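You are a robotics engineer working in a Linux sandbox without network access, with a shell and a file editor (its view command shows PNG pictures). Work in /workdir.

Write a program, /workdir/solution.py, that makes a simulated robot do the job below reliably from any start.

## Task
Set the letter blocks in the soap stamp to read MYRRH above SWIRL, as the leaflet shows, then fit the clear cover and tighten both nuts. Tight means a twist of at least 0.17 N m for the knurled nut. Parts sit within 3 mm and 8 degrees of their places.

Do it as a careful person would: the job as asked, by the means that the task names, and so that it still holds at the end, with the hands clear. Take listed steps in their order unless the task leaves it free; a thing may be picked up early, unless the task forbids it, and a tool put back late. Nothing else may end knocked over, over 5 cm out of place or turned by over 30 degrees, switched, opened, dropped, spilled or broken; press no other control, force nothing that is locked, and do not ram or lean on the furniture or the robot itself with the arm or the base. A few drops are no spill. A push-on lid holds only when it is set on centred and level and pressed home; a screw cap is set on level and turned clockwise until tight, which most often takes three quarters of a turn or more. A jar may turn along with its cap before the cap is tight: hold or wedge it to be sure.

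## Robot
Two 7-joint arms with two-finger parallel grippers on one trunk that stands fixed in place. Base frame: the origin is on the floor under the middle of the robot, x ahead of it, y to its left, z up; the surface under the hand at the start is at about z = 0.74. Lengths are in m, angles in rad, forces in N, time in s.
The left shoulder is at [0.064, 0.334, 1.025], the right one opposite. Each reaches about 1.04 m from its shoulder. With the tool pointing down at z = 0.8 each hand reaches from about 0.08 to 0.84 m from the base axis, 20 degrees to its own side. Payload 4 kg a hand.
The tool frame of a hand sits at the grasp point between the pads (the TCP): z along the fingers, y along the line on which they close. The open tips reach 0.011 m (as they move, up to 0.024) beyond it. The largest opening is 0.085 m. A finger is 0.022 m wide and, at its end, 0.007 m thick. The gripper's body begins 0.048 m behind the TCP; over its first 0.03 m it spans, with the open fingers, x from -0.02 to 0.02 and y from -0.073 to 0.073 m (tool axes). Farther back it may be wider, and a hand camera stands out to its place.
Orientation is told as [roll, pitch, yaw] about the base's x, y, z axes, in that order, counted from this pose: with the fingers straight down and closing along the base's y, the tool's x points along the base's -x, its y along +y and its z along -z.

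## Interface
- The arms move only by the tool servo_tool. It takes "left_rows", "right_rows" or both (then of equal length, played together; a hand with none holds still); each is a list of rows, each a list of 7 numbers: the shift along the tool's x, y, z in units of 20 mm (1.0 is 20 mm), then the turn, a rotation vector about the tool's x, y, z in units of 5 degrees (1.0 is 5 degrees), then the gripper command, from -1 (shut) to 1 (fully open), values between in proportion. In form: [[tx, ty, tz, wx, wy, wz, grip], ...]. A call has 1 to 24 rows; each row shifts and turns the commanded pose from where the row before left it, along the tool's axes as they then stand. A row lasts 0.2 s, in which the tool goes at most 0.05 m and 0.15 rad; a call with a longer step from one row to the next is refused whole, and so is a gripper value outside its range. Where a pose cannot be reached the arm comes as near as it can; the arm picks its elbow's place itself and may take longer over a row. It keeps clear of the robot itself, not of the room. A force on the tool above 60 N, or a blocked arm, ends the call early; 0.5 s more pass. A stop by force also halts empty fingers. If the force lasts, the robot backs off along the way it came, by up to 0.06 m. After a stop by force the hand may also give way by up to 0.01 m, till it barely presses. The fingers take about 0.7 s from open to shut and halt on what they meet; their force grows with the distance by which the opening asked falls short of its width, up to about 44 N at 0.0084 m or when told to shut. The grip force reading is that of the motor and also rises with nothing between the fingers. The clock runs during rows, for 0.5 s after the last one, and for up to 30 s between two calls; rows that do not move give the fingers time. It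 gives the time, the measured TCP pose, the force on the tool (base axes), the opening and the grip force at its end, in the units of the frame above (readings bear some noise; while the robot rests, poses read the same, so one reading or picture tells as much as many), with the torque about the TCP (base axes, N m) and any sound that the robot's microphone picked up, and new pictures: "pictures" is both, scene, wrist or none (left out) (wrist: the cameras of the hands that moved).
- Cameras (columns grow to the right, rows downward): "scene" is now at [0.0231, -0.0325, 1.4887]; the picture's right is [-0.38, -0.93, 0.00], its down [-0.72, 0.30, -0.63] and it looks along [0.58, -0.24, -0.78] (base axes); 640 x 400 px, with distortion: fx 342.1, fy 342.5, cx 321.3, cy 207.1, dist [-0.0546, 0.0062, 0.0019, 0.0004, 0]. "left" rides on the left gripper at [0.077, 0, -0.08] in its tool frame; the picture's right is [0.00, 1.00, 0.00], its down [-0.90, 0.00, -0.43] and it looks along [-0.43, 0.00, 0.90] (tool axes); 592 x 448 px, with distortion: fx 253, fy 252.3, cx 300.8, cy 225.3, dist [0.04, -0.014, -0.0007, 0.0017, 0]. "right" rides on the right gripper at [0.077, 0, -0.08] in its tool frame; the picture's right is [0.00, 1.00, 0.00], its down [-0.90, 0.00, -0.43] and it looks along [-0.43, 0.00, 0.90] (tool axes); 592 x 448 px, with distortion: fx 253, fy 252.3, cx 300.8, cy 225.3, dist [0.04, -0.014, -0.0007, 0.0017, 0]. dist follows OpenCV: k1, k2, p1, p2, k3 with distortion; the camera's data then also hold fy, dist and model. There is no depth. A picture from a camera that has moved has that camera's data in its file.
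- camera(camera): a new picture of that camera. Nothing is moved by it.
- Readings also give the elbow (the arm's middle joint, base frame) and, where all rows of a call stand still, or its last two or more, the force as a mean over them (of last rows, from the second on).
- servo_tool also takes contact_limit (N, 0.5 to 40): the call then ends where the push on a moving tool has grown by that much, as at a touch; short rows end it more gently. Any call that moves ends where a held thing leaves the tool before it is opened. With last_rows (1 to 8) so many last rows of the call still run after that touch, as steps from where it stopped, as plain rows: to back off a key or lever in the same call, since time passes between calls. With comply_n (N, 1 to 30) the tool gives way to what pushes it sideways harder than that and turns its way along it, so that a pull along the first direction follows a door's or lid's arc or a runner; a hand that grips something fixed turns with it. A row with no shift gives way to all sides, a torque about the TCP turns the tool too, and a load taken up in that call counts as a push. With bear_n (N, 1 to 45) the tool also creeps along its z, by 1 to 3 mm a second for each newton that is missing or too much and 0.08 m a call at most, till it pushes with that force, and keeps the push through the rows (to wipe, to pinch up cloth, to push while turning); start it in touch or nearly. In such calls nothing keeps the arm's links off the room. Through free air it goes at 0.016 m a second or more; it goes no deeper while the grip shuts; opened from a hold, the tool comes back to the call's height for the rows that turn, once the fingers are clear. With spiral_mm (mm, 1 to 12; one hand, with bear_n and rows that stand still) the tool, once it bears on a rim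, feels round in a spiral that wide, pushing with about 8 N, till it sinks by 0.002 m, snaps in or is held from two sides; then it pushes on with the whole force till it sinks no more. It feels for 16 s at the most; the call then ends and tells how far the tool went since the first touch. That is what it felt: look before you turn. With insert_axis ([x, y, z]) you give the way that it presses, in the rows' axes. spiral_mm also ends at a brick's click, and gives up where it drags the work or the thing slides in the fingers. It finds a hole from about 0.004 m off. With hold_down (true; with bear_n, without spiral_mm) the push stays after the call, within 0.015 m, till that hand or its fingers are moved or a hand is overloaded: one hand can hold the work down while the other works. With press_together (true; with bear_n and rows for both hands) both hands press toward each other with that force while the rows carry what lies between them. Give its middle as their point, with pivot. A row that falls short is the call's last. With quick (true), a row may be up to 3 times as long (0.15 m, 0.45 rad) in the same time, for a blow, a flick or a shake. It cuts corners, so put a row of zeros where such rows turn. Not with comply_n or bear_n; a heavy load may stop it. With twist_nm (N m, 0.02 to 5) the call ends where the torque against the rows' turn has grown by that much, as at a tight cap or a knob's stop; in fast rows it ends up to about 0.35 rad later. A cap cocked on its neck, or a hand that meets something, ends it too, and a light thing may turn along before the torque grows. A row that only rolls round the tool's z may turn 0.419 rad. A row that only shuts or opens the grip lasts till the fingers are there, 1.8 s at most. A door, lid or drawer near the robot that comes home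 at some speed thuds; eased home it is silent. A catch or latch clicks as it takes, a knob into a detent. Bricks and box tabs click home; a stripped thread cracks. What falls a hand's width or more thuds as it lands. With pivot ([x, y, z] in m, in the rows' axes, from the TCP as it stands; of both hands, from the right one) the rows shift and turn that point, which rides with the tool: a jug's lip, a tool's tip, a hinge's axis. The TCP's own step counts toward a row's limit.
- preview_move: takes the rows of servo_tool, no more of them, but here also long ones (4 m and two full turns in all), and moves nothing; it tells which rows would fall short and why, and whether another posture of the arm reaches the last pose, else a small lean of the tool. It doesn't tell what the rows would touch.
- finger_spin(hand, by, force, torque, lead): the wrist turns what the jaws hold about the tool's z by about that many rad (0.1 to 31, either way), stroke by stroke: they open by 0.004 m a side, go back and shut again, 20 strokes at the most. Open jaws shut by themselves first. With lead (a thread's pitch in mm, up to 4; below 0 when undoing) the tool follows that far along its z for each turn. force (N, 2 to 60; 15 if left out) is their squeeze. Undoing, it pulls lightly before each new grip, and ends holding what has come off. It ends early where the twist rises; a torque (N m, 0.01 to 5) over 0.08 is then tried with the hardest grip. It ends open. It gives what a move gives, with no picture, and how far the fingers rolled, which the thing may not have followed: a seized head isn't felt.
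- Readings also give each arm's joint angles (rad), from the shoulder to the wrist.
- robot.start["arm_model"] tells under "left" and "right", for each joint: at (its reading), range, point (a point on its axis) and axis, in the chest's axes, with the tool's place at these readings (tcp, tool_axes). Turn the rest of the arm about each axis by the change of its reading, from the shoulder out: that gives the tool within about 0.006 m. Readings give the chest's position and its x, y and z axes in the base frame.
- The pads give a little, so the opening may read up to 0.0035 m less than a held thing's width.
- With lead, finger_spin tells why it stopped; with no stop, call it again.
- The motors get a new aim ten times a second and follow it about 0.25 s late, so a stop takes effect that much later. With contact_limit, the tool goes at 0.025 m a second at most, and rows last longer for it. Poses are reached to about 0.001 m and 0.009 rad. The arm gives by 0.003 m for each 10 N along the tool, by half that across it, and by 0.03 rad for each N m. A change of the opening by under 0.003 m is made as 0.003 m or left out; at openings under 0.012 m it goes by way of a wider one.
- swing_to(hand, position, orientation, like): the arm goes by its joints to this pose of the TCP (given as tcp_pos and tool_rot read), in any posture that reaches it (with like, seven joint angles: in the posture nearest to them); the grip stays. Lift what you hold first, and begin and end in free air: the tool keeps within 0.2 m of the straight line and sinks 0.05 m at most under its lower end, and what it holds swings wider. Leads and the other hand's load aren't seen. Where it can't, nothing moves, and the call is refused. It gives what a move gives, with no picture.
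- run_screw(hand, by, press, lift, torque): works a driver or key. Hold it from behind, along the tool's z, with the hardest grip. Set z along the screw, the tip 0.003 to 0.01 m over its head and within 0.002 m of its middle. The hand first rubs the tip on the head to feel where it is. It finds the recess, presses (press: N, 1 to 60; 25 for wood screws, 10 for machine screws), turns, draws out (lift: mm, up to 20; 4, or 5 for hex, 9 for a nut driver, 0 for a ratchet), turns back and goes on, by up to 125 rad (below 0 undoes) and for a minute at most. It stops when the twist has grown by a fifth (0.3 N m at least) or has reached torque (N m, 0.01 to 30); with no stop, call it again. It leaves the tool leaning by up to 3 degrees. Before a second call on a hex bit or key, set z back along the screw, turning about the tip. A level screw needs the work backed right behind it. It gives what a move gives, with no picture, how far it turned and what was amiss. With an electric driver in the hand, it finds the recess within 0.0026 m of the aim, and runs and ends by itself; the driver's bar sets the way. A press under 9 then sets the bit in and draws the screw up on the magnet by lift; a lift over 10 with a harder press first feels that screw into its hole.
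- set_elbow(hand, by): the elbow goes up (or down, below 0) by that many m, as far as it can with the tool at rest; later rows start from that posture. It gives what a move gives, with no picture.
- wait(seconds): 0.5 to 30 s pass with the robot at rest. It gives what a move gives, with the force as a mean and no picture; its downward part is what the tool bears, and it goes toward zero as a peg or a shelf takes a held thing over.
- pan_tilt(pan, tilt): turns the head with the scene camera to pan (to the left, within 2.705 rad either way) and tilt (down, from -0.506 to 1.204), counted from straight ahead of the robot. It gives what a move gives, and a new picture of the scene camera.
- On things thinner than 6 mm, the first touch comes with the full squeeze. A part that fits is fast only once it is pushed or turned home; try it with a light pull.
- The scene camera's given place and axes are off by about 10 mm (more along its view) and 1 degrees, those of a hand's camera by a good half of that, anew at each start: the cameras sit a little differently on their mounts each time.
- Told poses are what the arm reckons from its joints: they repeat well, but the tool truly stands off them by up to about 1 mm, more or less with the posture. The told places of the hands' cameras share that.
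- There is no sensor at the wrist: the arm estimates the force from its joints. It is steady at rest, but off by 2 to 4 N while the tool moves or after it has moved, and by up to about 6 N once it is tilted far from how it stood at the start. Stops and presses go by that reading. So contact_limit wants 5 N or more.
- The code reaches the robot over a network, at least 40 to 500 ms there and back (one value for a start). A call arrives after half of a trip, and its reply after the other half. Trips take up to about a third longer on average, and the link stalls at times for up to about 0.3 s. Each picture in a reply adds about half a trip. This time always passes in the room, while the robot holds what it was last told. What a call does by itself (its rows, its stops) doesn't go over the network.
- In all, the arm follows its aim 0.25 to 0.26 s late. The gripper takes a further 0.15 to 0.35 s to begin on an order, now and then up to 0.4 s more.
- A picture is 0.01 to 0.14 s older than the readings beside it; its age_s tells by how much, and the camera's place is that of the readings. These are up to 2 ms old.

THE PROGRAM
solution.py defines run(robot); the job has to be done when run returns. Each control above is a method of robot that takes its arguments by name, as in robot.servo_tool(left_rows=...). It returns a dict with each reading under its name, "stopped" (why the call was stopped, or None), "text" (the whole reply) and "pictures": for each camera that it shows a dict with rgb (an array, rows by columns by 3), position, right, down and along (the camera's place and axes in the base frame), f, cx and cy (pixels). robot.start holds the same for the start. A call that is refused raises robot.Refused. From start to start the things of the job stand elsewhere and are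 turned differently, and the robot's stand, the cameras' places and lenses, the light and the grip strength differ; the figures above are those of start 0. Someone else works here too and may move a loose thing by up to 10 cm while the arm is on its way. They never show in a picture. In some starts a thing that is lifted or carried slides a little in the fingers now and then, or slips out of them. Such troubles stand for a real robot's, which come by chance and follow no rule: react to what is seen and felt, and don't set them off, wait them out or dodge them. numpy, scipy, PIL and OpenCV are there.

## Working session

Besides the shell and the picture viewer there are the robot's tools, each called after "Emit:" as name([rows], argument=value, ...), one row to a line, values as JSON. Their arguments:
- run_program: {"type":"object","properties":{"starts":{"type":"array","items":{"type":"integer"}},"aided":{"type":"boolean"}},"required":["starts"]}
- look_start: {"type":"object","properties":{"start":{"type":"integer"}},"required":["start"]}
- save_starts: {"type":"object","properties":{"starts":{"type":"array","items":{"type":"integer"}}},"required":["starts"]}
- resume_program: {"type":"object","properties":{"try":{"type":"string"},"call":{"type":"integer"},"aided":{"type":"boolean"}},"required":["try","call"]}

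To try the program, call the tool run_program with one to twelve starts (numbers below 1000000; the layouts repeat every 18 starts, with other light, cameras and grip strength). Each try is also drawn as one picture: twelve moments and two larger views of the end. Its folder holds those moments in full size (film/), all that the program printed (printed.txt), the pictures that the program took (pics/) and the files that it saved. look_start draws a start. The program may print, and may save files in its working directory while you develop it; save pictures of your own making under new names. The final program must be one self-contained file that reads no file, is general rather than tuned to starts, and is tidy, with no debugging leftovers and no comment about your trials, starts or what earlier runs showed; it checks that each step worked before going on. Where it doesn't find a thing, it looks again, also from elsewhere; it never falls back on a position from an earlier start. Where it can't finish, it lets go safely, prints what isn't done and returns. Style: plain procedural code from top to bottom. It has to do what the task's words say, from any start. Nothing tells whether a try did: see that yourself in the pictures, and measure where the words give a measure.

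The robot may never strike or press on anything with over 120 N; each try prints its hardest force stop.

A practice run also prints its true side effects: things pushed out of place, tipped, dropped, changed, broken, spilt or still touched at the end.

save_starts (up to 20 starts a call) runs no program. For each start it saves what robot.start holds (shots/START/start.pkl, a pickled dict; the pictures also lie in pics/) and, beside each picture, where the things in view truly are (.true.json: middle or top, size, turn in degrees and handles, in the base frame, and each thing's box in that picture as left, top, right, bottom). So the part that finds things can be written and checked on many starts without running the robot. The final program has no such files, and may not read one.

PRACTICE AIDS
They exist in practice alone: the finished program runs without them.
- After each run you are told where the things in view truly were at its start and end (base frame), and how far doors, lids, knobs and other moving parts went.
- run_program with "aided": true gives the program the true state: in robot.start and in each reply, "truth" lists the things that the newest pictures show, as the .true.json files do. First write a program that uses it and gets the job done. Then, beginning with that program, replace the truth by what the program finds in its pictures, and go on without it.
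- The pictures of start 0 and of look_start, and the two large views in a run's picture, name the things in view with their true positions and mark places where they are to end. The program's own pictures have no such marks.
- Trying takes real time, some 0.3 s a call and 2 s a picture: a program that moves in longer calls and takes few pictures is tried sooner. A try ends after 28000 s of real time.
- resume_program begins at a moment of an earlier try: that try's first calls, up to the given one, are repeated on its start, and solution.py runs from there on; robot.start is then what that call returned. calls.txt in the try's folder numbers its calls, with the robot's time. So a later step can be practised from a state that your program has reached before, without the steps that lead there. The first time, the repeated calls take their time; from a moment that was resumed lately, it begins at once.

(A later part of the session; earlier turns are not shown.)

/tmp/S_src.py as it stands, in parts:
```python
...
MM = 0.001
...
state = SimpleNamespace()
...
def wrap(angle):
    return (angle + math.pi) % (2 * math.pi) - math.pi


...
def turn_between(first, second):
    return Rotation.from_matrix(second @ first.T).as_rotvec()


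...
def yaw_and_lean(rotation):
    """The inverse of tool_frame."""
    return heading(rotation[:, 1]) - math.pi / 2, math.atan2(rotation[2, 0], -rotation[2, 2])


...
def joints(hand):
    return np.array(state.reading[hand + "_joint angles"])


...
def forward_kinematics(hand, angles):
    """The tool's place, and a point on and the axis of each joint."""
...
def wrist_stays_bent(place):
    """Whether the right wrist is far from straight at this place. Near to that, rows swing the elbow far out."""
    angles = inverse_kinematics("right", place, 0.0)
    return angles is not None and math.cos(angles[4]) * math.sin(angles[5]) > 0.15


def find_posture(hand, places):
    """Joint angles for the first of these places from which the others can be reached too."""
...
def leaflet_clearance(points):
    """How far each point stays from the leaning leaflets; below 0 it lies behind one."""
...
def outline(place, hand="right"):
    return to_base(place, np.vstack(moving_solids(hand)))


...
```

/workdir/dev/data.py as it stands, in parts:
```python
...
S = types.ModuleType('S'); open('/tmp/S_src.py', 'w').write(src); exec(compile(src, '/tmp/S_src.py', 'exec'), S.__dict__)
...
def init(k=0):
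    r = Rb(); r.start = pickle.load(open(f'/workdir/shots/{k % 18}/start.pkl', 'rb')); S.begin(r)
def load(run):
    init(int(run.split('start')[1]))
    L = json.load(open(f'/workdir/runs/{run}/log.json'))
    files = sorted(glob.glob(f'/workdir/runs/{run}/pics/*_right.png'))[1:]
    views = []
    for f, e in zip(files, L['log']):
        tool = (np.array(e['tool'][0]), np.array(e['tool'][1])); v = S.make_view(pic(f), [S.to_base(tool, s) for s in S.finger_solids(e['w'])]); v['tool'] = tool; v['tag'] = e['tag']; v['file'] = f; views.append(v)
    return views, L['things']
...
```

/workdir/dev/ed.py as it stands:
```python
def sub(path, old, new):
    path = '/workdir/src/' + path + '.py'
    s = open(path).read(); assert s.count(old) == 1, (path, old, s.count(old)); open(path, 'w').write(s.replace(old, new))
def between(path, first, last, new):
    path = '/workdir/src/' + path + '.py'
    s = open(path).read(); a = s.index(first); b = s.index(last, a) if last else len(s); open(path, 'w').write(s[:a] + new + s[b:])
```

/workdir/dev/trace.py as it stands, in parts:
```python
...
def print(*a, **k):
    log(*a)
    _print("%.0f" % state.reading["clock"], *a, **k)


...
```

```bash
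cd /workdir/dev; cat data.py; cat > t38.py <<'EOF'
from data import *
init(0)
D=[]
for d in sorted(glob.glob('/workdir/runs/03[3-7]*')):
    k=int(d.split('start')[1])
    try: ws=pickle.load(open(d+'/ways.pkl','rb'))
    except Exception as e: continue
    for w in ws: D.append((k,d[-12:])+w)
D.sort(key=lambda d:d[0])
print(len(D))
def follow(q, way):
    out=[]
    for place in way[1:]:
        for _ in range(2):
            reached,points,axes=S.forward_kinematics('right',q)
            err=np.r_[place[0]-reached[0],S.turn_between(reached[1],place[1])]
            J=np.vstack([np.cross(axes,reached[0]-points).T,axes.T])
            q=q+np.linalg.lstsq(J,err,rcond=None)[0]
        out.append(q)
    return np.array(out)
cur=None; R=[]
for k,run,q,way,q1,el,ok in D:
    if k!=cur: init(k); cur=k
    Q=follow(q,way)
    E=np.array([S.forward_kinematics('right',x)[1][3] for x in Q])
    lim=S.state.arms['right']['range']
    R.append((k,run,ok,np.array(el),E,np.minimum(Q-lim[:,0],lim[:,1]-Q).min(0),np.abs(Q[:,5]).min(),abs(S.yaw_and_lean(way[0][1])[1]-S.yaw_and_lean(way[-1][1])[1]),np.abs(np.diff(Q,axis=0)).max()))
pickle.dump(R,open('/tmp/R.pkl','wb'))
for r in R:
    if not r[2]: print('BLOCK',r[0],r[1],r[3].round(3),r[4][r[4][:,1].argmin()].round(3),round(r[6],2),round(r[7],2),round(r[8],2))
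for r in sorted(R,key=lambda r:r[4][:,1].min())[:60]:
    if r[2]: print('ok',r[0],r[1],r[3].round(3),r[4][r[4][:,1].argmin()].round(3),round(r[6],2),round(r[7],2),round(r[8],2))
EOF
python3 t38.py
```

```text
import sys, json, glob, pickle, time, types
sys.path.insert(0, '/workdir/dev'); from lv import *
import os
src = ''.join(open(f).read() for f in sorted(glob.glob('/workdir/src/p*.py'))) + '\ndef log(*a): print(*a)\n'
S = types.ModuleType('S'); open('/tmp/S_src.py', 'w').write(src); exec(compile(src, '/tmp/S_src.py', 'exec'), S.__dict__)
class Rb: pass
def init(k=0):
    r = Rb(); r.start = pickle.load(open(f'/workdir/shots/{k % 18}/start.pkl', 'rb')); S.begin(r)
def load(run):
    init(int(run.split('start')[1]))
    L = json.load(open(f'/workdir/runs/{run}/log.json'))
    files = sorted(glob.glob(f'/workdir/runs/{run}/pics/*_right.png'))[1:]
    views = []
    for f, e in zip(files, L['log']):
        tool = (np.array(e['tool'][0]), np.array(e['tool'][1])); v = S.make_view(pic(f), [S.to_base(tool, s) for s in S.finger_solids(e['w'])]); v['tool'] = tool; v['tag'] = e['tag']; v['file'] = f; views.append(v)
    return views, L['things']
RUNS = sorted(os.path.basename(p) for p in glob.glob('/workdir/runs/*') if os.path.exists(p + '/log.json'))
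def calibrated(run):
    views, T = load(run)
    me, z, leaf = pickle.load(open(f'/workdir/runs/{run}/cal.pkl', 'rb'))
    me = np.r_[me, 0]
    S.state.errors, S.state.calibrated, S.state.leaflets = me, True, leaf
    return [S.aim_view(v, me) for v in views], T
def looks(run):
    """views of a traced run, with what the program knew then"""
    init(int(run.split('start')[1]))
    L = pickle.load(open(f'/workdir/runs/{run}/looks.pkl', 'rb'))
    files = sorted(glob.glob(f'/workdir/runs/{run}/pics/*_right.png'))
    files = files[len(files) - len(L):]
    for e, f in zip(L, files): e['file'] = f
    return L
def view_of(e):
    st = S.state
    st.calibrated = True
    st.body, st.filled, st.covered, st.nutted = e['body'], e['filled'], e['covered'], e['nutted']
    p = pic(e['file'])
    if 'errors' in e:
        st.errors, st.things, st.leaflets, st.load = e['errors'], list(e['things']), e['leaflets'], e['load']
        p['position'] = e['told'][0]; blinds = e['blinds']
    else:
        st.errors = np.r_[e['mount'], 0]; blinds = [S.to_base(e['tool'], s) for s in S.finger_solids(e['width'])]
    v = S.make_view(p, blinds); v['tool'] = e['tool']
    return v
257
BLOCK 11 /037_start11 [ 0.286 -0.506  1.333] [ 0.273 -0.6    1.267] 0.63 1.57 0.16
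BLOCK 11 /037_start11 [ 0.287 -0.505  1.333] [ 0.272 -0.602  1.265] 0.63 1.57 0.16
BLOCK 11 /037_start11 [ 0.286 -0.505  1.334] [ 0.271 -0.595  1.274] 0.6 1.57 0.16
BLOCK 11 /037_start11 [ 0.288 -0.508  1.33 ] [ 0.28  -0.581  1.281] 0.58 1.57 0.17
BLOCK 11 /037_start11 [ 0.32  -0.521  1.295] [ 0.312 -0.564  1.267] 0.67 1.57 0.13
BLOCK 12 /037_start12 [ 0.272 -0.496  1.349] [ 0.204 -0.65   1.257] 0.24 1.57 0.2
BLOCK 13 /037_start13 [ 0.275 -0.478  1.355] [ 0.232 -0.646  1.244] 0.56 1.57 0.17
BLOCK 14 /037_start14 [ 0.231 -0.545  1.343] [ 0.174 -0.663  1.256] 0.2 1.57 0.22
BLOCK 15 /037_start15 [ 0.244 -0.587  1.302] [ 0.229 -0.632  1.264] 0.56 1.57 0.18
BLOCK 15 /037_start15 [ 0.209 -0.57   1.337] [ 0.18  -0.635  1.288] 0.29 1.57 0.21
BLOCK 15 /037_start15 [ 0.237 -0.581  1.312] [ 0.219 -0.646  1.253] 0.55 1.57 0.18
BLOCK 16 /037_start16 [ 0.317 -0.467  1.328] [ 0.309 -0.559  1.275] 0.64 1.57 0.14
BLOCK 16 /037_start16 [ 0.346 -0.494  1.286] [ 0.351 -0.546  1.239] 0.52 1.57 0.18
BLOCK 16 /037_start16 [ 0.35  -0.499  1.279] [ 0.355 -0.535  1.244] 0.52 1.57 0.18
BLOCK 17 /037_start17 [ 0.261 -0.542  1.328] [ 0.252 -0.604  1.28 ] 0.55 1.57 0.18
ok 17 /037_start17 [ 0.291 -0.574  1.279] [ 0.29  -0.575  1.277] 0.6 1.57 0.15
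ok 17 /037_start17 [ 0.348 -0.53   1.258] [ 0.349 -0.531  1.255] 0.58 1.57 0.17
ok 14 /037_start14 [ 0.308 -0.449  1.343] [ 0.328 -0.493  1.305] 0.55 0.0 0.13
ok 17 /037_start17 [ 0.286 -0.453  1.358] [ 0.409 -0.488  1.198] 0.49 0.0 0.1
ok 15 /037_start15 [ 0.351 -0.444  1.307] [ 0.397 -0.488  1.222] 0.99 0.0 0.08
ok 14 /037_start14 [ 0.334 -0.388  1.339] [ 0.435 -0.475  1.15 ] 0.56 0.0 0.14
ok 17 /037_start17 [ 1.280e-01 -1.000e-03  1.278e+00] [ 0.378 -0.471  1.262] 0.28 1.57 0.22
ok 15 /037_start15 [ 0.33  -0.472  1.315] [ 0.331 -0.469  1.315] 0.96 0.0 0.07
ok 15 /037_start15 [ 0.334 -0.466  1.314] [ 0.335 -0.468  1.312] 0.87 0.0 0.1
ok 10 /037_start10 [ 0.373 -0.169  1.255] [ 0.438 -0.464  1.153] 0.97 0.0 0.15
ok 16 /037_start16 [ 0.21  -0.143  1.37 ] [ 0.424 -0.464  1.188] 0.51 0.0 0.17
ok 16 /037_start16 [ 0.325 -0.105  1.262] [ 0.394 -0.457  1.247] 0.82 0.0 0.11
ok 17 /037_start17 [ 0.359 -0.457  1.292] [ 0.36  -0.457  1.291] 0.4 0.0 0.1
ok 15 /037_start15 [ 0.378 -0.213  1.274] [ 0.367 -0.452  1.286] 0.88 0.0 0.1
ok 11 /037_start11 [ 0.346 -0.45   1.309] [ 0.341 -0.452  1.313] 0.89 0.0 0.07
ok 11 /037_start11 [ 0.331 -0.45   1.324] [ 0.331 -0.451  1.323] 0.7 0.0 0.08
ok 13 /037_start13 [ 0.242 -0.154  1.361] [ 0.394 -0.449  1.251] 0.61 0.0 0.07
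ok 14 /037_start14 [ 0.274 -0.188  1.358] [ 0.372 -0.446  1.282] 0.73 0.0 0.06
ok 15 /037_start15 [ 0.337 -0.436  1.323] [ 0.349 -0.444  1.308] 0.87 0.0 0.05
ok 17 /037_start17 [ 0.309 -0.437  1.346] [ 0.311 -0.442  1.343] 0.58 0.0 0.1
ok 12 /037_start12 [ 0.258 -0.291  1.394] [ 0.376 -0.438  1.28 ] 0.45 0.0 0.07
ok 11 /037_start11 [ 0.335 -0.437  1.325] [ 0.336 -0.437  1.324] 0.65 0.0 0.1
ok 17 /037_start17 [ 0.338 -0.436  1.322] [ 0.34  -0.436  1.32 ] 0.62 0.0 0.1
ok 14 /037_start14 [ 0.211 -0.143  1.371] [ 0.442 -0.432  1.167] 0.67 0.0 0.11
ok 17 /037_start17 [ 0.321 -0.13   1.287] [ 0.35  -0.429  1.313] 0.81 0.0 0.11
ok 11 /037_start11 [ 0.362 -0.429  1.301] [ 0.362 -0.428  1.301] 0.64 0.0 0.1
ok 13 /037_start13 [ 0.318 -0.378  1.353] [ 0.394 -0.425  1.262] 0.74 0.0 0.07
ok 16 /037_start16 [ 0.388 -0.266  1.281] [ 0.335 -0.424  1.329] 0.33 1.57 0.18
ok 14 /037_start14 [ 0.27  -0.278  1.386] [ 0.348 -0.423  1.317] 0.43 0.0 0.07
ok 14 /037_start14 [ 0.249 -0.089  1.313] [ 0.35  -0.422  1.315] 0.53 0.0 0.09
ok 17 /037_start17 [ 0.324 -0.414  1.342] [ 0.324 -0.414  1.341] 0.56 0.0 0.1
ok 14 /037_start14 [ 0.255 -0.025  1.24 ] [ 0.369 -0.412  1.298] 0.67 0.0 0.1
ok 17 /037_start17 [ 0.431 -0.407  1.208] [ 0.432 -0.409  1.206] 0.58 1.57 0.18
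ok 15 /037_start15 [ 0.325 -0.399  1.344] [ 0.414 -0.405  1.239] 0.84 0.0 0.09
ok 13 /037_start13 [ 0.245 -0.23   1.389] [ 0.297 -0.399  1.366] 0.36 0.0 0.09
ok 15 /037_start15 [ 0.303 -0.398  1.361] [ 0.3   -0.399  1.363] 0.55 0.0 0.07
ok 11 /037_start11 [ 0.382 -0.313  1.295] [ 0.454 -0.392  1.157] 0.99 0.0 0.12
ok 16 /037_start16 [ 0.366 -0.387  1.308] [ 0.367 -0.387  1.307] 0.98 0.0 0.06
ok 13 /037_start13 [ 0.306 -0.382  1.362] [ 0.308 -0.387  1.36 ] 0.57 0.0 0.08
ok 12 /037_start12 [ 0.432 -0.385  1.214] [ 0.433 -0.386  1.212] 0.6 1.57 0.17
ok 16 /037_start16 [ 0.345 -0.382  1.33 ] [ 0.346 -0.386  1.328] 0.9 0.0 0.09
ok 16 /037_start16 [ 0.352 -0.386  1.323] [ 0.353 -0.386  1.322] 0.68 0.0 0.09
ok 14 /037_start14 [ 0.315 -0.378  1.356] [ 0.313 -0.383  1.356] 0.68 0.0 0.08
ok 15 /037_start15 [ 0.219 -0.079  1.323] [ 0.335 -0.382  1.339] 0.55 0.0 0.18
ok 11 /037_start11 [ 0.354 -0.38   1.321] [ 0.355 -0.381  1.32 ] 0.68 0.0 0.1
```

```bash
cd /workdir/dev; cat > t39.py <<'EOF'
from data import *
R=pickle.load(open('/tmp/R.pkl','rb'))
N=[r for r in R if r[7]<0.5]
print(len(N),'level ways',len(R)-len(N),'tipping')
for base,slope in ((0.39,1.5),(0.41,1.5),(0.42,1.2),(0.43,1.0),(0.44,1.0),(0.45,0.8)):
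    f=lambda r:(-r[4][:,1]-base-slope*np.maximum(0,r[4][:,0]-0.3)).max()
    print(base,slope,'level over',sum(f(r)>0 for r in N),'tipping over',sum(f(r)>0 for r in R if r[7]>=0.5), 'block margin',min((-r[3][1]-base-slope*max(0,r[3][0]-0.3)) for r in R if not r[2]).round(3))
M=np.array([r[5] for r in N]); print('joint margins',np.sort(M,axis=0)[:6].round(2)); print(np.sort([r[6] for r in N])[:8].round(2))
print('inward', np.sort([r[4][:,1].max() for r in R])[-10:].round(3))
print('step', np.sort([r[8] for r in N])[-10:].round(2))
EOF
python3 t39.py; ls ../runs | tail -30 | tr '\n' ' '; ls ../shots/16 ../shots/16/pics
```

```text
236 level ways 21 tipping
0.39 1.5 level over 13 tipping over 18 block margin 0.034
0.41 1.5 level over 6 tipping over 17 block margin 0.014
0.42 1.2 level over 6 tipping over 17 block margin 0.018
0.43 1.0 level over 6 tipping over 17 block margin 0.018
0.44 1.0 level over 2 tipping over 17 block margin 0.008
0.45 0.8 level over 2 tipping over 17 block margin 0.003
joint margins [[1.94 0.9  1.72 0.17 1.96 0.38 0.11]
 [2.   0.91 1.77 0.17 1.98 0.6  0.26]
 [2.   0.93 1.78 0.24 2.   0.6  0.26]
 [2.02 0.94 1.79 0.24 2.01 0.61 0.29]
 [2.08 0.94 1.84 0.25 2.04 0.61 0.33]
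 [2.09 0.95 1.86 0.26 2.04 0.61 0.34]]
[0.26 0.36 0.36 0.36 0.37 0.38 0.38 0.39]
inward [-0.052 -0.049 -0.041 -0.039 -0.039 -0.038 -0.024 -0.019 -0.008 -0.001]
step [0.12 0.13 0.13 0.13 0.14 0.14 0.15 0.15 0.17 0.18]
033_start17 034_start17 035_start0 035_start1 035_start2 035_start3 035_start4 035_start5 035_start6 035_start7 035_start8 035_start9 036_start0 036_start1 036_start2 036_start3 036_start4 036_start5 036_start6 036_start7 036_start8 036_start9 037_start10 037_start11 037_start12 037_start13 037_start14 037_start15 037_start16 037_start17 ../shots/16:
pics
start.pkl

../shots/16/pics:
000_left.json
000_left.png
000_left.true.json
000_right.json
000_right.png
000_right.true.json
000_scene.json
000_scene.png
000_scene.true.json
```

```bash
cd /workdir/dev; cat > /tmp/e.py <<'EOF'
import sys; sys.path.insert(0,'/workdir/dev')
from ed import sub, between
sub('p1','''def inverse_kinematics(hand, place, swivel):''','''def error_and_jacobian(hand, angles, place):
    """The shift and turn that would take the tool to this place, and how each joint shifts and turns the tool."""
    reached, points, axes = forward_kinematics(hand, angles)
    return (np.r_[place[0] - reached[0], turn_between(reached[1], place[1])],
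            np.vstack([np.cross(axes, reached[0] - points).T, axes.T]))


def inverse_kinematics(hand, place, swivel):''')
sub('p1','''        reached, points, axes = forward_kinematics(hand, angles)
        error = np.r_[place[0] - reached[0], turn_between(reached[1], place[1]), swivel - angles[2]]
        if np.abs(error).max() < 1e-4:
            return wrap(angles)
        jacobian = np.vstack([np.cross(axes, reached[0] - points).T, axes.T, np.eye(7)[2]])
''','''        error, jacobian = error_and_jacobian(hand, angles, place)
        error, jacobian = np.r_[error, swivel - angles[2]], np.vstack([jacobian, np.eye(7)[2]])
        if np.abs(error).max() < 1e-4:
            return wrap(angles)
''')
sub('p1','''def posture_ok(hand, angles):''','''def postures_along(places):
    """The right arm's joint angles as rows take its tool through these places, each joint turning as little as it can."""
    angles = joints("right")
    for place in places:
        for _ in range(2):
            error, jacobian = error_and_jacobian("right", angles, place)
            angles = angles + np.linalg.lstsq(jacobian, error, rcond=None)[0]
        yield angles


def posture_ok(hand, angles, elbow_room=0.39):''')
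sub('p1','abs(elbow[1]) < 0.39 + 1.5','abs(elbow[1]) < elbow_room + 1.5')
sub('p6','''    if (all(leaflet_clearance(outline(place)).min() > 3 * MM and wrist_stays_bent(place) for place in way)
            and all(find_posture("right", way[i:i + 4:3]) is not None for i in range(0, len(way), 3))):
''','''    if (all(leaflet_clearance(outline(place)).min() > 3 * MM for place in way)
            and all(posture_ok("right", posture, 0.41) for posture in postures_along(way))):
''')
EOF
python3 /tmp/e.py; cd ..; grep -n "wrist_stays_bent" src/*.py; awk 'length>120{print FILENAME": "FNR": "length}' src/*.py; cat src/p5.py
```

```text
src/p1.py:268:def wrist_stays_bent(place):
src/p6.py:296:                    and hand_clearance(tool, state.load.width + 8 * MM, points) > 8 * MM and wrist_stays_bent(tool)):
src/p1.py: 246: 122
src/p4.py: 130: 162
src/p6.py: 146: 200
src/p7.py: 100: 145
# ---------------------------------------------------------------- keeping track of the table

MAP_CELL = 2.5 * MM
MAP = plane_grid(0.36, 0.62, MAP_CELL) + [0.6, -0.3, RACK_TOP]


def stamp():
    return make_thing("body", state.body)


def on_stamp(point):
    return (np.abs(to_local(state.body, point)[:2]) < [BODY_LENGTH / 2, BODY_WIDTH / 2]).all()


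def map_cells(points):
    """The column and the row of the map for each point."""
    return np.round((np.asarray(points) - MAP[0, 0])[..., :2] * [1, -1] / MAP_CELL).astype(np.int32)


def note_racks(view):
    """Adds the wood in this view to the map, and outlines the racks: the wood that is wide enough for one."""
    in_view = (in_picture(view, project(view, MAP)) & (rectify(view, hidden_mask(view), MAP) == 0)
               & (np.linalg.norm(MAP - view["position"], axis=2) < 1.5 * (view["position"][2] - RACK_TOP)))
    state.wood[in_view] = rectify(view, materials(view)["wood"], MAP)[in_view] > 0.5
    wide = cv2.morphologyEx(state.wood, cv2.MORPH_CLOSE, np.ones((7, 7), np.uint8))
    wide = cv2.dilate(cv2.erode(wide, np.ones((19, 19), np.uint8)), np.ones((17, 17), np.uint8))
    state.racks = np.zeros_like(wide)
    for contour in cv2.findContours(wide, cv2.RETR_EXTERNAL, cv2.CHAIN_APPROX_SIMPLE)[0]:
        cv2.fillConvexPoly(state.racks, np.round(cv2.boxPoints(cv2.minAreaRect(contour))).astype(np.int32), 1)


def on_rack(point):
    return sample(state.racks, map_cells([point]))[0] > 0


def on_table(thing):
    return not on_stamp(thing.place[0]) and not on_rack(thing.place[0])


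def behind_studs(view, point):
    """Whether the ray to this point passes the top of a stud, so that what it shows may be a nut on that."""
    crossing = on_level(view, project(view, point), state.body[0][2] + NUT_SEAT)
    return any(flat_distance(crossing, nut_place(state.body, end)[0]) < NUT_RADIUS for end in (0, 1))


def known_solids():
    return [solid for thing in state.things + [stamp()] for solid in solids_of(thing)]


def parts_missing(kind):
    """How many of the parts of this kind that are still to be fitted are not known to stand upright on the table."""
    wanted = {"block": [letter for slot, letter in enumerate(TEXT) if slot not in state.filled],
              "cover": [""] * (not state.covered), "nut": [""] * (len(STUDS) - len(state.nutted))}[kind]
    known = [thing.letter for thing in state.things if thing.kind == kind and thing.rest == "upright"]
    return sum((Counter(wanted) - Counter(known)).values())


def note(view):
    """Brings the stamp's place, the racks and the loose things up to date. Gives the things in this view."""
    state.body = find_body([view]) or state.body
    if state.load:
        return []
    note_racks(view)
    found = find_upright_blocks(view) + find_nuts(view, solids_of(stamp())) + find_covers(view)
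    for thing in found:
        if thing.letter not in TEXT and not on_stamp(thing.place[0]):
            top = on_level(view, project(view, thing.place[0]), SPARE_TOP)
            thing.kind, thing.place = "spare", (top, thing.place[1])
    found = [thing for thing in found
             if (thing.kind == "spare" or on_table(thing)) and not behind_studs(view, thing.place[0])]
    kept = [old for old in state.things if (old.rest == "upright" or not in_sight(view, old.place[0]))
            and all(flat_distance(old.place[0], new.place[0]) > 14 * MM for new in found)]
    state.things = found + [old for old in kept if old.kind == "spare" or on_table(old)]
    fallen = list(filter(on_table, find_fallen_blocks(view, known_solids()))) if parts_missing("block") else []
    state.things += fallen
    return found + fallen


def forget(thing):
    state.things = [other for other in state.things if other is not thing]


def height_map(but, rack_height):
    """The height of all that stands on the table, but for one thing; 0 where the table is bare."""
    things = [thing for thing in state.things if thing is not but] + ([] if but and but.kind == "body" else [stamp()])
    heights = np.zeros(MAP.shape[:2], np.float32)
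    for solid in sorted((solid for thing in things for solid in solids_of(thing)), key=lambda s: s[:, 2].max()):
        cv2.fillConvexPoly(heights, cv2.convexHull(map_cells(solid)), solid[:, 2].max())
    return np.maximum(heights, state.racks * np.float32(rack_height))


def obstacles(near, but):
    """Points on the tops of all that stands near this point, but for one thing."""
    heights = height_map(but, RACK_TOP)
    points = np.c_[MAP[heights > 0][:, :2], heights[heights > 0]]
    return points[np.linalg.norm(points[:, :2] - near[:2], axis=1) < 0.22]


def survey_places(wider):
    """Tool places from which the camera sees the whole work area, the far row last."""
    rows = [(0.44, 0.0, (-0.07, -0.32, -0.57)), (0.58, 0.0, (-0.59, -0.32, -0.05)), (0.72, 0.22, (-0.04, -0.32, -0.59))]
    if wider:
        rows = [(0.33, 0.0, (-0.1, -0.45)), (0.46, 0.0, (-0.72, -0.45, -0.2, 0.07)),
                (0.62, 0.15, (0.07, -0.2, -0.45, -0.72)), (0.76, 0.5, (-0.68, -0.45, -0.2, 0.03))]
    return [(np.array([x, y, 0.92]), tool_frame(math.pi, lean)) for x, lean, ys in rows for y in ys]


def look_over(point, aslant=0.0):
    """A view with the camera right above this point, or that far off it, or as near to that as the hand gets."""
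    toward = heading(shoulder("right") - point)
    for short, lean, turn in itertools.product((aslant, -aslant, 0.07, -0.07, 0.12), (0.2, 0.45), (0.0, 0.8, -0.8)):
        rotation = tool_frame(toward + turn, lean)
        camera = np.r_[point[:2], TABLE + 0.21] + short * about_z(toward)[:, 0]
        if travel((camera - rotation @ CAMERA_MOUNT, rotation)):
            break
    return look()


def look_at(thing):
    """A view of where this thing should be. A nut is seen aslant, which tells its top from its foot."""
    return look_over(thing.place[0], 0.06 if thing.kind == "nut" else 0.0)


def search(have_it, hint):
    """Looks at the spot hinted at, then over the whole table from two sets of places, until it is found."""
    note(look_over(hint))
    for wider in (False, True):
        for place in sorted(survey_places(wider), key=lambda place: flat_distance(place[0] + [0.05, 0, 0], hint)):
            if have_it():
                return True
            state.looks_left -= 1
            if state.looks_left < 0:
                raise GiveUp("a part was not found, however often it was looked for")
            if travel(place):
                note(look())
    return have_it()


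def find_stamp():
    before = state.body
    if not search(lambda: state.body is not before, before[0]):
        raise GiveUp("the stamp was not found again")


def refit_body(view):
    """Finds the stamp in this view, or else elsewhere. True if it is about where it was thought to be."""
    before = state.body
    body, share, edges = match_body(view, before, 8 * MM, range(-6, 7, 3))
    log("refit", round(share, 2), len(edges[0]), np.round(apart(body, before), 4))
    if share < 0.45:
        find_stamp()
        return False
    state.body = body
    distance, angle = apart(body, before)
    return distance < 5 * MM and angle < 0.08


def views_of_body():
    """Views of the stamp from several sides."""
    toward, views = heading(shoulder("right") - state.body[0]), []
    for turn, lean in ((1.6, 0), (0, 0), (0, 0.45), (-1.6, 0), (1.3, 0.35), (-1.3, 0.35), (0.8, 0.2), (-0.8, 0.2)):
        if len(views) < 5 and travel(drawn_back((state.body[0], tool_frame(toward + turn, lean)), 0.09 + 0.05 * lean)):
            views.append(look())
    return views


def get_to_know_the_table():
    """Finds the leaflets and the stamp, calibrates the camera on the stamp, and notes all the loose things."""
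    for wider in (False, True, False, True):
        views = [look() for place in survey_places(wider) if travel(place)]
        state.leaflets = state.leaflets or find_leaflets(views[-3:])
        state.body = find_body(views)
        if state.body and calibrate(views_of_body(), state.body):
            body, views = state.body, [aim_view(view, state.errors) for view in views]
            state.leaflets = find_leaflets(views[-3:]) or state.leaflets
            for view in views:
                note(view)
            state.body = body
            return
    raise GiveUp("the stamp body was not found")
```

```bash
cd /workdir; cat src/p4.py
```

```text
# ---------------------------------------------------------------- finding blocks, nuts and the cover

def make_thing(kind, place, score=1.0, letter="", rest="upright"):
    return SimpleNamespace(kind=kind, place=place, score=score, letter=letter, rest=rest)


def moved(thing, place):
    return SimpleNamespace(**{**vars(thing), "place": place})


@functools.lru_cache(maxsize=None)
def face_drawing(letters, blur):
    """A block's top with the mean of these letters over the red bar, blurred by tenths of a millimetre."""
    face = np.ones((161, 131, 3), np.float32)
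    for letter in letters:
        ink = np.zeros(face.shape[:2], np.uint8)
        stroke = np.array(STROKES[letter]) * [10, -10] + [65, 80]
        cv2.polylines(ink, [np.round(stroke).astype(np.int32)], False, 1, 15)
        face -= 0.72 * ink[..., None] / len(letters)
    face[139:156, 13:118] = [0.67, 0.25, 0.23]
    return cv2.GaussianBlur(face, (0, 0), blur, borderType=cv2.BORDER_REPLICATE)[::5, ::5].copy()


def match_face(view, guess, letters, reach, turns):
    blur = round(0.9 * np.linalg.norm(guess[0] - view["position"]) / view["focal"][0] / (0.1 * MM))
    return best_match(view, view["rgb"], lambda _: face_drawing(letters, blur), guess, reach,
                      np.radians(turns), 0.5 * MM)


def read_block(view, guess):
    """The upright block near this place, or None."""
    score, place = match_face(view, guess, "".join(STROKES), 2.5 * MM, range(-12, 13, 6))
    if score < 0.45:
        return None
    letter = max(STROKES, key=lambda letter: match_face(view, place, letter, 1.5 * MM, (-4, 0, 4))[0])
    score, place = match_face(view, place, letter, 1.5 * MM, range(-8, 9, 2))
    return make_thing("block", place, score, letter) if score > 0.82 else None


def small_spots(view, image, level, least, most_area):
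    """The small spots where the image stands out by more than least: middle and heading of each."""
    image = cv2.morphologyEx(smooth(image, 0.8), cv2.MORPH_TOPHAT, np.ones((17, 17), np.uint8))
    mask = image > np.maximum(least, 0.55 * cv2.dilate(image, np.ones((5, 5), np.uint8)))
    _, labels, stats, middles = cv2.connectedComponentsWithStats((mask & (hidden_mask(view) == 0)).astype(np.uint8))
    spots = []
    for label in range(1, len(stats)):
        point = on_level(view, middles[label], level)
        pixel_size = (point - view["position"]) @ view["axes"][:, 2] / view["focal"][0]
        if stats[label, 4] >= 5 and stats[label, 4] * pixel_size ** 2 < most_area and in_range(view, point):
            along = np.linalg.eigh(np.cov(np.nonzero(labels == label)[::-1]))[1][:, 1]
            spots.append((point, heading(on_level(view, middles[label] + along, level) - point)))
    return spots


def in_range(view, point):
    """Whether the camera is near enough and steep enough over this point to tell what stands there."""
    height = view["position"][2] - point[2]
    return flat_distance(point, view["position"]) < min(1.15 * height, 0.22) and not behind_leaflet(view, point)


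def find_upright_blocks(view):
    red, green, _ = cv2.split(view["rgb"])
    redness = (red - green).clip(0) / cv2.dilate(smooth(green, 1), np.ones((7, 7), np.uint8)).clip(0.5)
    blocks = []
    for bar, yaw in small_spots(view, redness, TABLE + BLOCK_HEIGHT, 0.09, 70 * MM ** 2):
        for axes in (about_z(yaw), about_z(yaw + math.pi)):
            blocks.append(read_block(view, (bar + BAR_OFFSET * axes[:, 1], axes)))
    return strongest([block for block in blocks if block])


def best_of(things):
    return max(things, key=lambda thing: thing.score)


def strongest(things):
    """Of things that claim the same spot, only the one that matches best."""
    kept = []
    for thing in sorted(things, key=lambda thing: -thing.score):
        if all(flat_distance(thing.place[0], other.place[0]) > 12 * MM for other in kept):
            kept.append(thing)
    return kept


def nut_solids(place):
    return [to_base(place, drum(NUT_RADIUS, (0, -KNURL_HEIGHT))),
            to_base(place, drum(BOSS_RADIUS, (-KNURL_HEIGHT, -NUT_HEIGHT)))]


def hull_marks(view, solid):
    """Pixels along the outline of a convex solid, and the outward normal at each."""
    hull = cv2.convexHull(project(view, solid).astype(np.float32))[:, 0]
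    pixels, directions = polygon_marks(cv2.approxPolyDP(hull, 0.3, True)[:, 0], 1.5)
    return pixels, directions[:, ::-1] * [1, -1]


def nut_marks(view, nut):
    """The marks along a nut's outline and, counting double, round its bore if that faces the camera."""
    solids, top = solids_of(nut), own_place(nut)
    pixels, normals = join_marks([hull_marks(view, solid) for solid in solids])
    outer = sample(solids_mask(view, solids), pixels + 2 * normals) == 0
    eye = to_local(top, view["position"]) + NUT_HEIGHT / 2 * UP
    bore = hull_marks(view, to_base(top, drum(BORE_RADIUS, (0 if eye[2] > 0 else -NUT_HEIGHT,))))
    return join_marks([(pixels[outer], normals[outer])] + [bore] * 2 * int(abs(eye[2]) > 0.25 * np.linalg.norm(eye)))


def match_nut(view, hidden, nut, turn, reach):
    """The nut, turned so and shifted within reach to where most of its marks show as the edges of something dark."""
    nut = moved(nut, (nut.place[0], about_z(turn) @ nut.place[1]))
    pixels, normals = nut_marks(view, nut)
    visible = in_picture(view, pixels) & (sample(hidden, pixels) == 0)
    origins = (nut.place[0] + reach * plane_grid(1, 1, 1 / 12)).reshape(-1, 3)
    pixels = pixels + (project(view, origins) - project(view, nut.place[0]))[:, None]
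    inner, outer = (remap(materials(view)["darkness"], pixels + side * normals) for side in (-1.2, 1.2))
    shares = ramp(inner - outer, 0.03, 0.3) @ visible / max(visible.sum(), 0.75 * len(visible))
    return make_thing("nut", (origins[shares.argmax()], nut.place[1]), shares.max(), rest=nut.rest)


def read_nut(view, hidden, point, is_bore):
    """The nut near this point, or None. Where the picture leaves it open how it rests, it counts as upright."""
    nuts = []
    for rest in ("upright", *RESTS["nut"]):
        nut = on_the_table(make_thing("nut", (point, np.eye(3)), rest=rest))
        if rest in ("cone", "rim"):
            nut = best_of(match_nut(view, hidden, nut, turn, 12 * MM) for turn in turns_round(24))
            nuts.append(best_of(match_nut(view, hidden, nut, turn, 2 * MM) for turn in np.radians(range(-9, 10, 3))))
        else:
            nuts.append(match_nut(view, hidden, nut, 0.0, 0.0 if is_bore else 9 * MM))
    nuts[0].score += 0.1
    best = best_of(nuts)
    best.score > 0.62 and log("nut", best.place[0].round(4), best.rest, round(np.degrees(heading(best.place[1][:, 0]))), [round(float(n.score), 2) for n in nuts])
    least = 0.83 if not is_bore else 0.65 if best.rest == "upright" else 0.77
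    return best if best.score > least else None


def find_bores(view):
    """The middles of the round holes in grey things that are as high as a nut."""
    darkness, bores = materials(view)["darkness"], []
    round_hole = smooth(np.linalg.norm(plane_grid(5.5 * MM, 5.5 * MM, 0.25 * MM), axis=2) > BORE_RADIUS, 3)
    for spot, _ in small_spots(view, darkness, TABLE + NUT_HEIGHT, 0.25, 80 * MM ** 2):
        score, (bore, _) = best_match(view, -darkness, lambda _: round_hole, (spot, np.eye(3)), 2 * MM, [0], 0.25 * MM)
        ring, middle = (rectify(view, view["rgb"], bore + drum(radius, (0,))[None])[0] for radius in (6 * MM, MM))
        if score > 0.6 and middle.mean() / 0.65 < np.median(ring) < 0.9 and np.ptp(ring.mean(0)) < 0.25 * ring.mean():
            bores.append(bore)
    return bores


def find_nuts(view, known):
    """The nuts in sight, apart from the known solids: those whose bores show, then other dark patches."""
    hidden = hidden_mask(view, known)
    nuts = list(filter(None, (read_nut(view, hidden, bore, True) for bore in find_bores(view))))
    known = known + [solid for nut in nuts for solid in solids_of(nut)]
    for point, _ in patches(view, "dark", TABLE + 10 * MM, 1.5e-4, 1.5e-3, known):
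        nuts.append(read_nut(view, hidden, point, False) if in_sight(view, point) else None)
    return strongest([nut for nut in nuts if nut])


def cover_solids(place):
    """The handle with its rounded edges, and the plate."""
    half, round_off = np.array([HANDLE_LENGTH, HANDLE_WIDTH, HANDLE_HEIGHT]) / 2, 2 * MM
    handle = np.vstack([box(*np.outer(half - round_off * (1 - axis), [-1, 1])) for axis in np.eye(3)])
    plate = box((-COVER_LENGTH / 2, COVER_LENGTH / 2), (-COVER_WIDTH / 2, COVER_WIDTH / 2), (0, -COVER_THICKNESS))
    return [to_base(place, handle + half * UP), to_base(place, plate)]


def fit_plate(view, guess):
    """Refines the cover's place on the faint outline of its plate; None if that does not show."""
    tint, hidden = smooth(tealness(view), 0.8), hidden_mask(view, cover_solids(guess)[:1])
    points, directions = polygon_marks(rectangle(COVER_LENGTH, COVER_WIDTH), 3 * MM, 3 * MM)
    facing = ((to_local(guess, view["position"]) - points) * np.cross(directions, UP)).sum(1) > 0
    marks = points - COVER_THICKNESS * facing[:, None] * UP, directions
    cover = guess
    for reach in (10, 6, 3, 2):
        edges, visible = find_edges(view, tint, cover, marks, reach, hidden, 0.008)
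        if len(edges[0]) < 30:
            return None
        x, y, yaw = solve(lambda v: np.r_[edge_errors(view, level_place(v[0], v[1], guess[0][2], v[2]), edges),
                                          (v[:2] - guess[0][:2]) / MM],
                          np.r_[cover[0][:2], heading(cover[1][:, 0])])
        cover = level_place(x, y, guess[0][2], yaw)
    return cover if (np.abs(edge_errors(view, cover, edges)) < 1).sum() > 0.4 * visible else None


def match_handle(view, guess, reach, turns):
    """How well the cover's wooden handle shows near this place of the cover, and where."""
    for cell, reach, turns in ((1.5 * MM, reach, turns), (0.5 * MM, 3 * MM, range(-9, 10, 3))):
        score, guess = best_match(view, materials(view)["wood"], lambda place: silhouette(
            view, place, [(cover_solids(place)[0], 1)], 0.045, 0.036, cell), guess, reach, np.radians(turns), cell)
    return score, guess


def find_covers(view):
    covers = []
    for patch in patches(view, "wood", TABLE + COVER_THICKNESS + HANDLE_HEIGHT / 2, 3e-4, 2e-3):
        if in_range(view, patch[0]):
            score, place = match_handle(view, raised(patch, -HANDLE_HEIGHT / 2), 6 * MM, range(0, 180, 10))
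            covers.append(make_thing("cover", score > 0.8 and fit_plate(view, place), score))
    return [cover for cover in covers if cover.place]


def own_place(thing):
    """The place of a thing's top. The place that is kept of a fallen part is level, amid its head or knurl."""
    if thing.rest == "upright":
        return thing.place
    lean, turn = np.radians(RESTS[thing.kind][thing.rest])
    axes = thing.place[1] @ about_y(lean) @ about_z(turn)
    return thing.place[0] + (HEAD_HEIGHT if thing.kind == "block" else KNURL_HEIGHT) / 2 * axes[:, 2], axes


def solids_of(thing):
    """Convex pieces that make up a thing."""
    if thing.kind == "body":
        return ([body_slab(thing.place, BODY_HEIGHT)] + body_solids(thing.place)
                + (cover_solids(cover_place(thing.place))[1:] if state.covered else []))
    return {"nut": nut_solids, "cover": cover_solids}.get(thing.kind, block_solids)(own_place(thing))


def on_the_table(thing):
    return moved(thing, raised(thing.place, TABLE - np.vstack(solids_of(thing))[:, 2].min()))


def corners_of(thing, tipping=np.eye(3)):
    """The corners of a thing in the axes of its own place, tipped so."""
    return np.vstack(solids_of(moved(thing, (np.zeros(3), tipping))))


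def match_outline(view, block, reach, turns):
    """The block where, near its place, its outline best fits what looks like its material."""
    place = block.place
    for cell, reach, turns in ((1.5 * MM, reach, turns), (0.5 * MM, 2 * MM, range(-12, 13, 3))):
        score, place = best_match(view, materials(view)["cream"], lambda place: silhouette(
            view, place, [(solid, 1) for solid in solids_of(moved(block, place))], 0.03, 0.024, cell),
            place, reach, np.radians(turns), cell)
    return make_thing("block", place, score, rest=block.rest)


def find_fallen_blocks(view, known):
    """The blocks in sight that have fallen over on the table, apart from the known solids."""
    blocks = []
    for place in patches(view, "cream", TABLE + 10 * MM, 1.5e-4, 1.3e-3, known):
        if in_sight(view, place[0]):
            guesses = [on_the_table(make_thing("block", place, rest=rest)) for rest in RESTS["block"]]
            blocks.append(best_of(match_outline(view, guess, 9 * MM, range(0, 360, 15)) for guess in guesses))
    return [block for block in blocks if block.score > 0.81]


def in_sight(view, point):
    """Whether a block or nut at this point of the table would show in this view."""
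    foot = np.r_[point[:2], TABLE]
    return (in_range(view, foot + 1.3 * BLOCK_HEIGHT * UP) and flat_distance(foot, view["position"]) < 0.19
            and fully_seen(view, [foot + drum(17 * MM, (0, BLOCK_HEIGHT), 8)]))
```

```bash
cd /workdir; cat > /tmp/e.py <<'EOF'
import sys; sys.path.insert(0,'/workdir/dev')
from ed import sub, between
sub('p1','''"""The right arm's joint angles as rows take its tool through these places, each joint turning as little as it can."""''','''"""The right arm's joint angles as rows take its tool through these places: the joints turn as little as may be."""''')
EOF
python3 /tmp/e.py; awk 'length>120{print FILENAME": "FNR": "length}' src/p1.py
cat > /tmp/cfg.py <<'EOF'

SEED = 7
JAM = 0.0
DROPS = {"block": (1, 0.3, (0.2, 1.05)), "cover": (1, 0.5, (0.1, 0.9)), "nut": (1, 0.5, (0.1, 0.9)), "body": (1, 0.1, (0.2, 0.9))}
EOF
dev/mk.sh /tmp/cfg.py dev/drop.py; python3 -c "import ast;ast.parse(open('solution.py').read())"; cat dev/sumr.py; cat dev/tr.sh
```

```text
"""sumr.py NNN: the unusual lines of the traces of a run"""
import sys, glob, re
for d in sorted(glob.glob(f'/workdir/runs/{sys.argv[1]}_start*'), key=lambda d: int(d.split('start')[-1])):
    L = open(d + '/trace.txt').read().splitlines()
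    print('==', d.split('/')[-1], 'spirals', sum(' spiral ' in l for l in L), 'high', sum('high carry' in l for l in L), 'put_downs', sum('>put_down' in l for l in L))
    for l in L:
        if any(w in l for w in ('Trying', 'STOPPED', 'SOUND', 'Not done', '>rescue', '>raise_up', '>unscrew', 'refused', '>search', 'While')):
            print('  ', l[:190])
        if ' things ' in l and not l.split('things ')[1].startswith('HILMRRRSWY') or ' things ' in l and l.count('upright') != 3 or ' things ' in l and l.count('(') != 3:
            print('  ', l[:190])
#!/bin/bash
# tr.sh [run]: the main lines of the newest trace
r=${1:-$(ls -d /workdir/runs/* | tail -1 | xargs basename)}
grep -v " refit\| spin \| carried\|[0-9] nut \[\|find_stamp\|>move_stamp\| above \| check \|>tighten_nut\|>set_block\|>fit_cover" /workdir/runs/$r/trace.txt | cut -c1-${2:-120} | sed 's/Trying again to/RETRY/; s/  */ /g'
```

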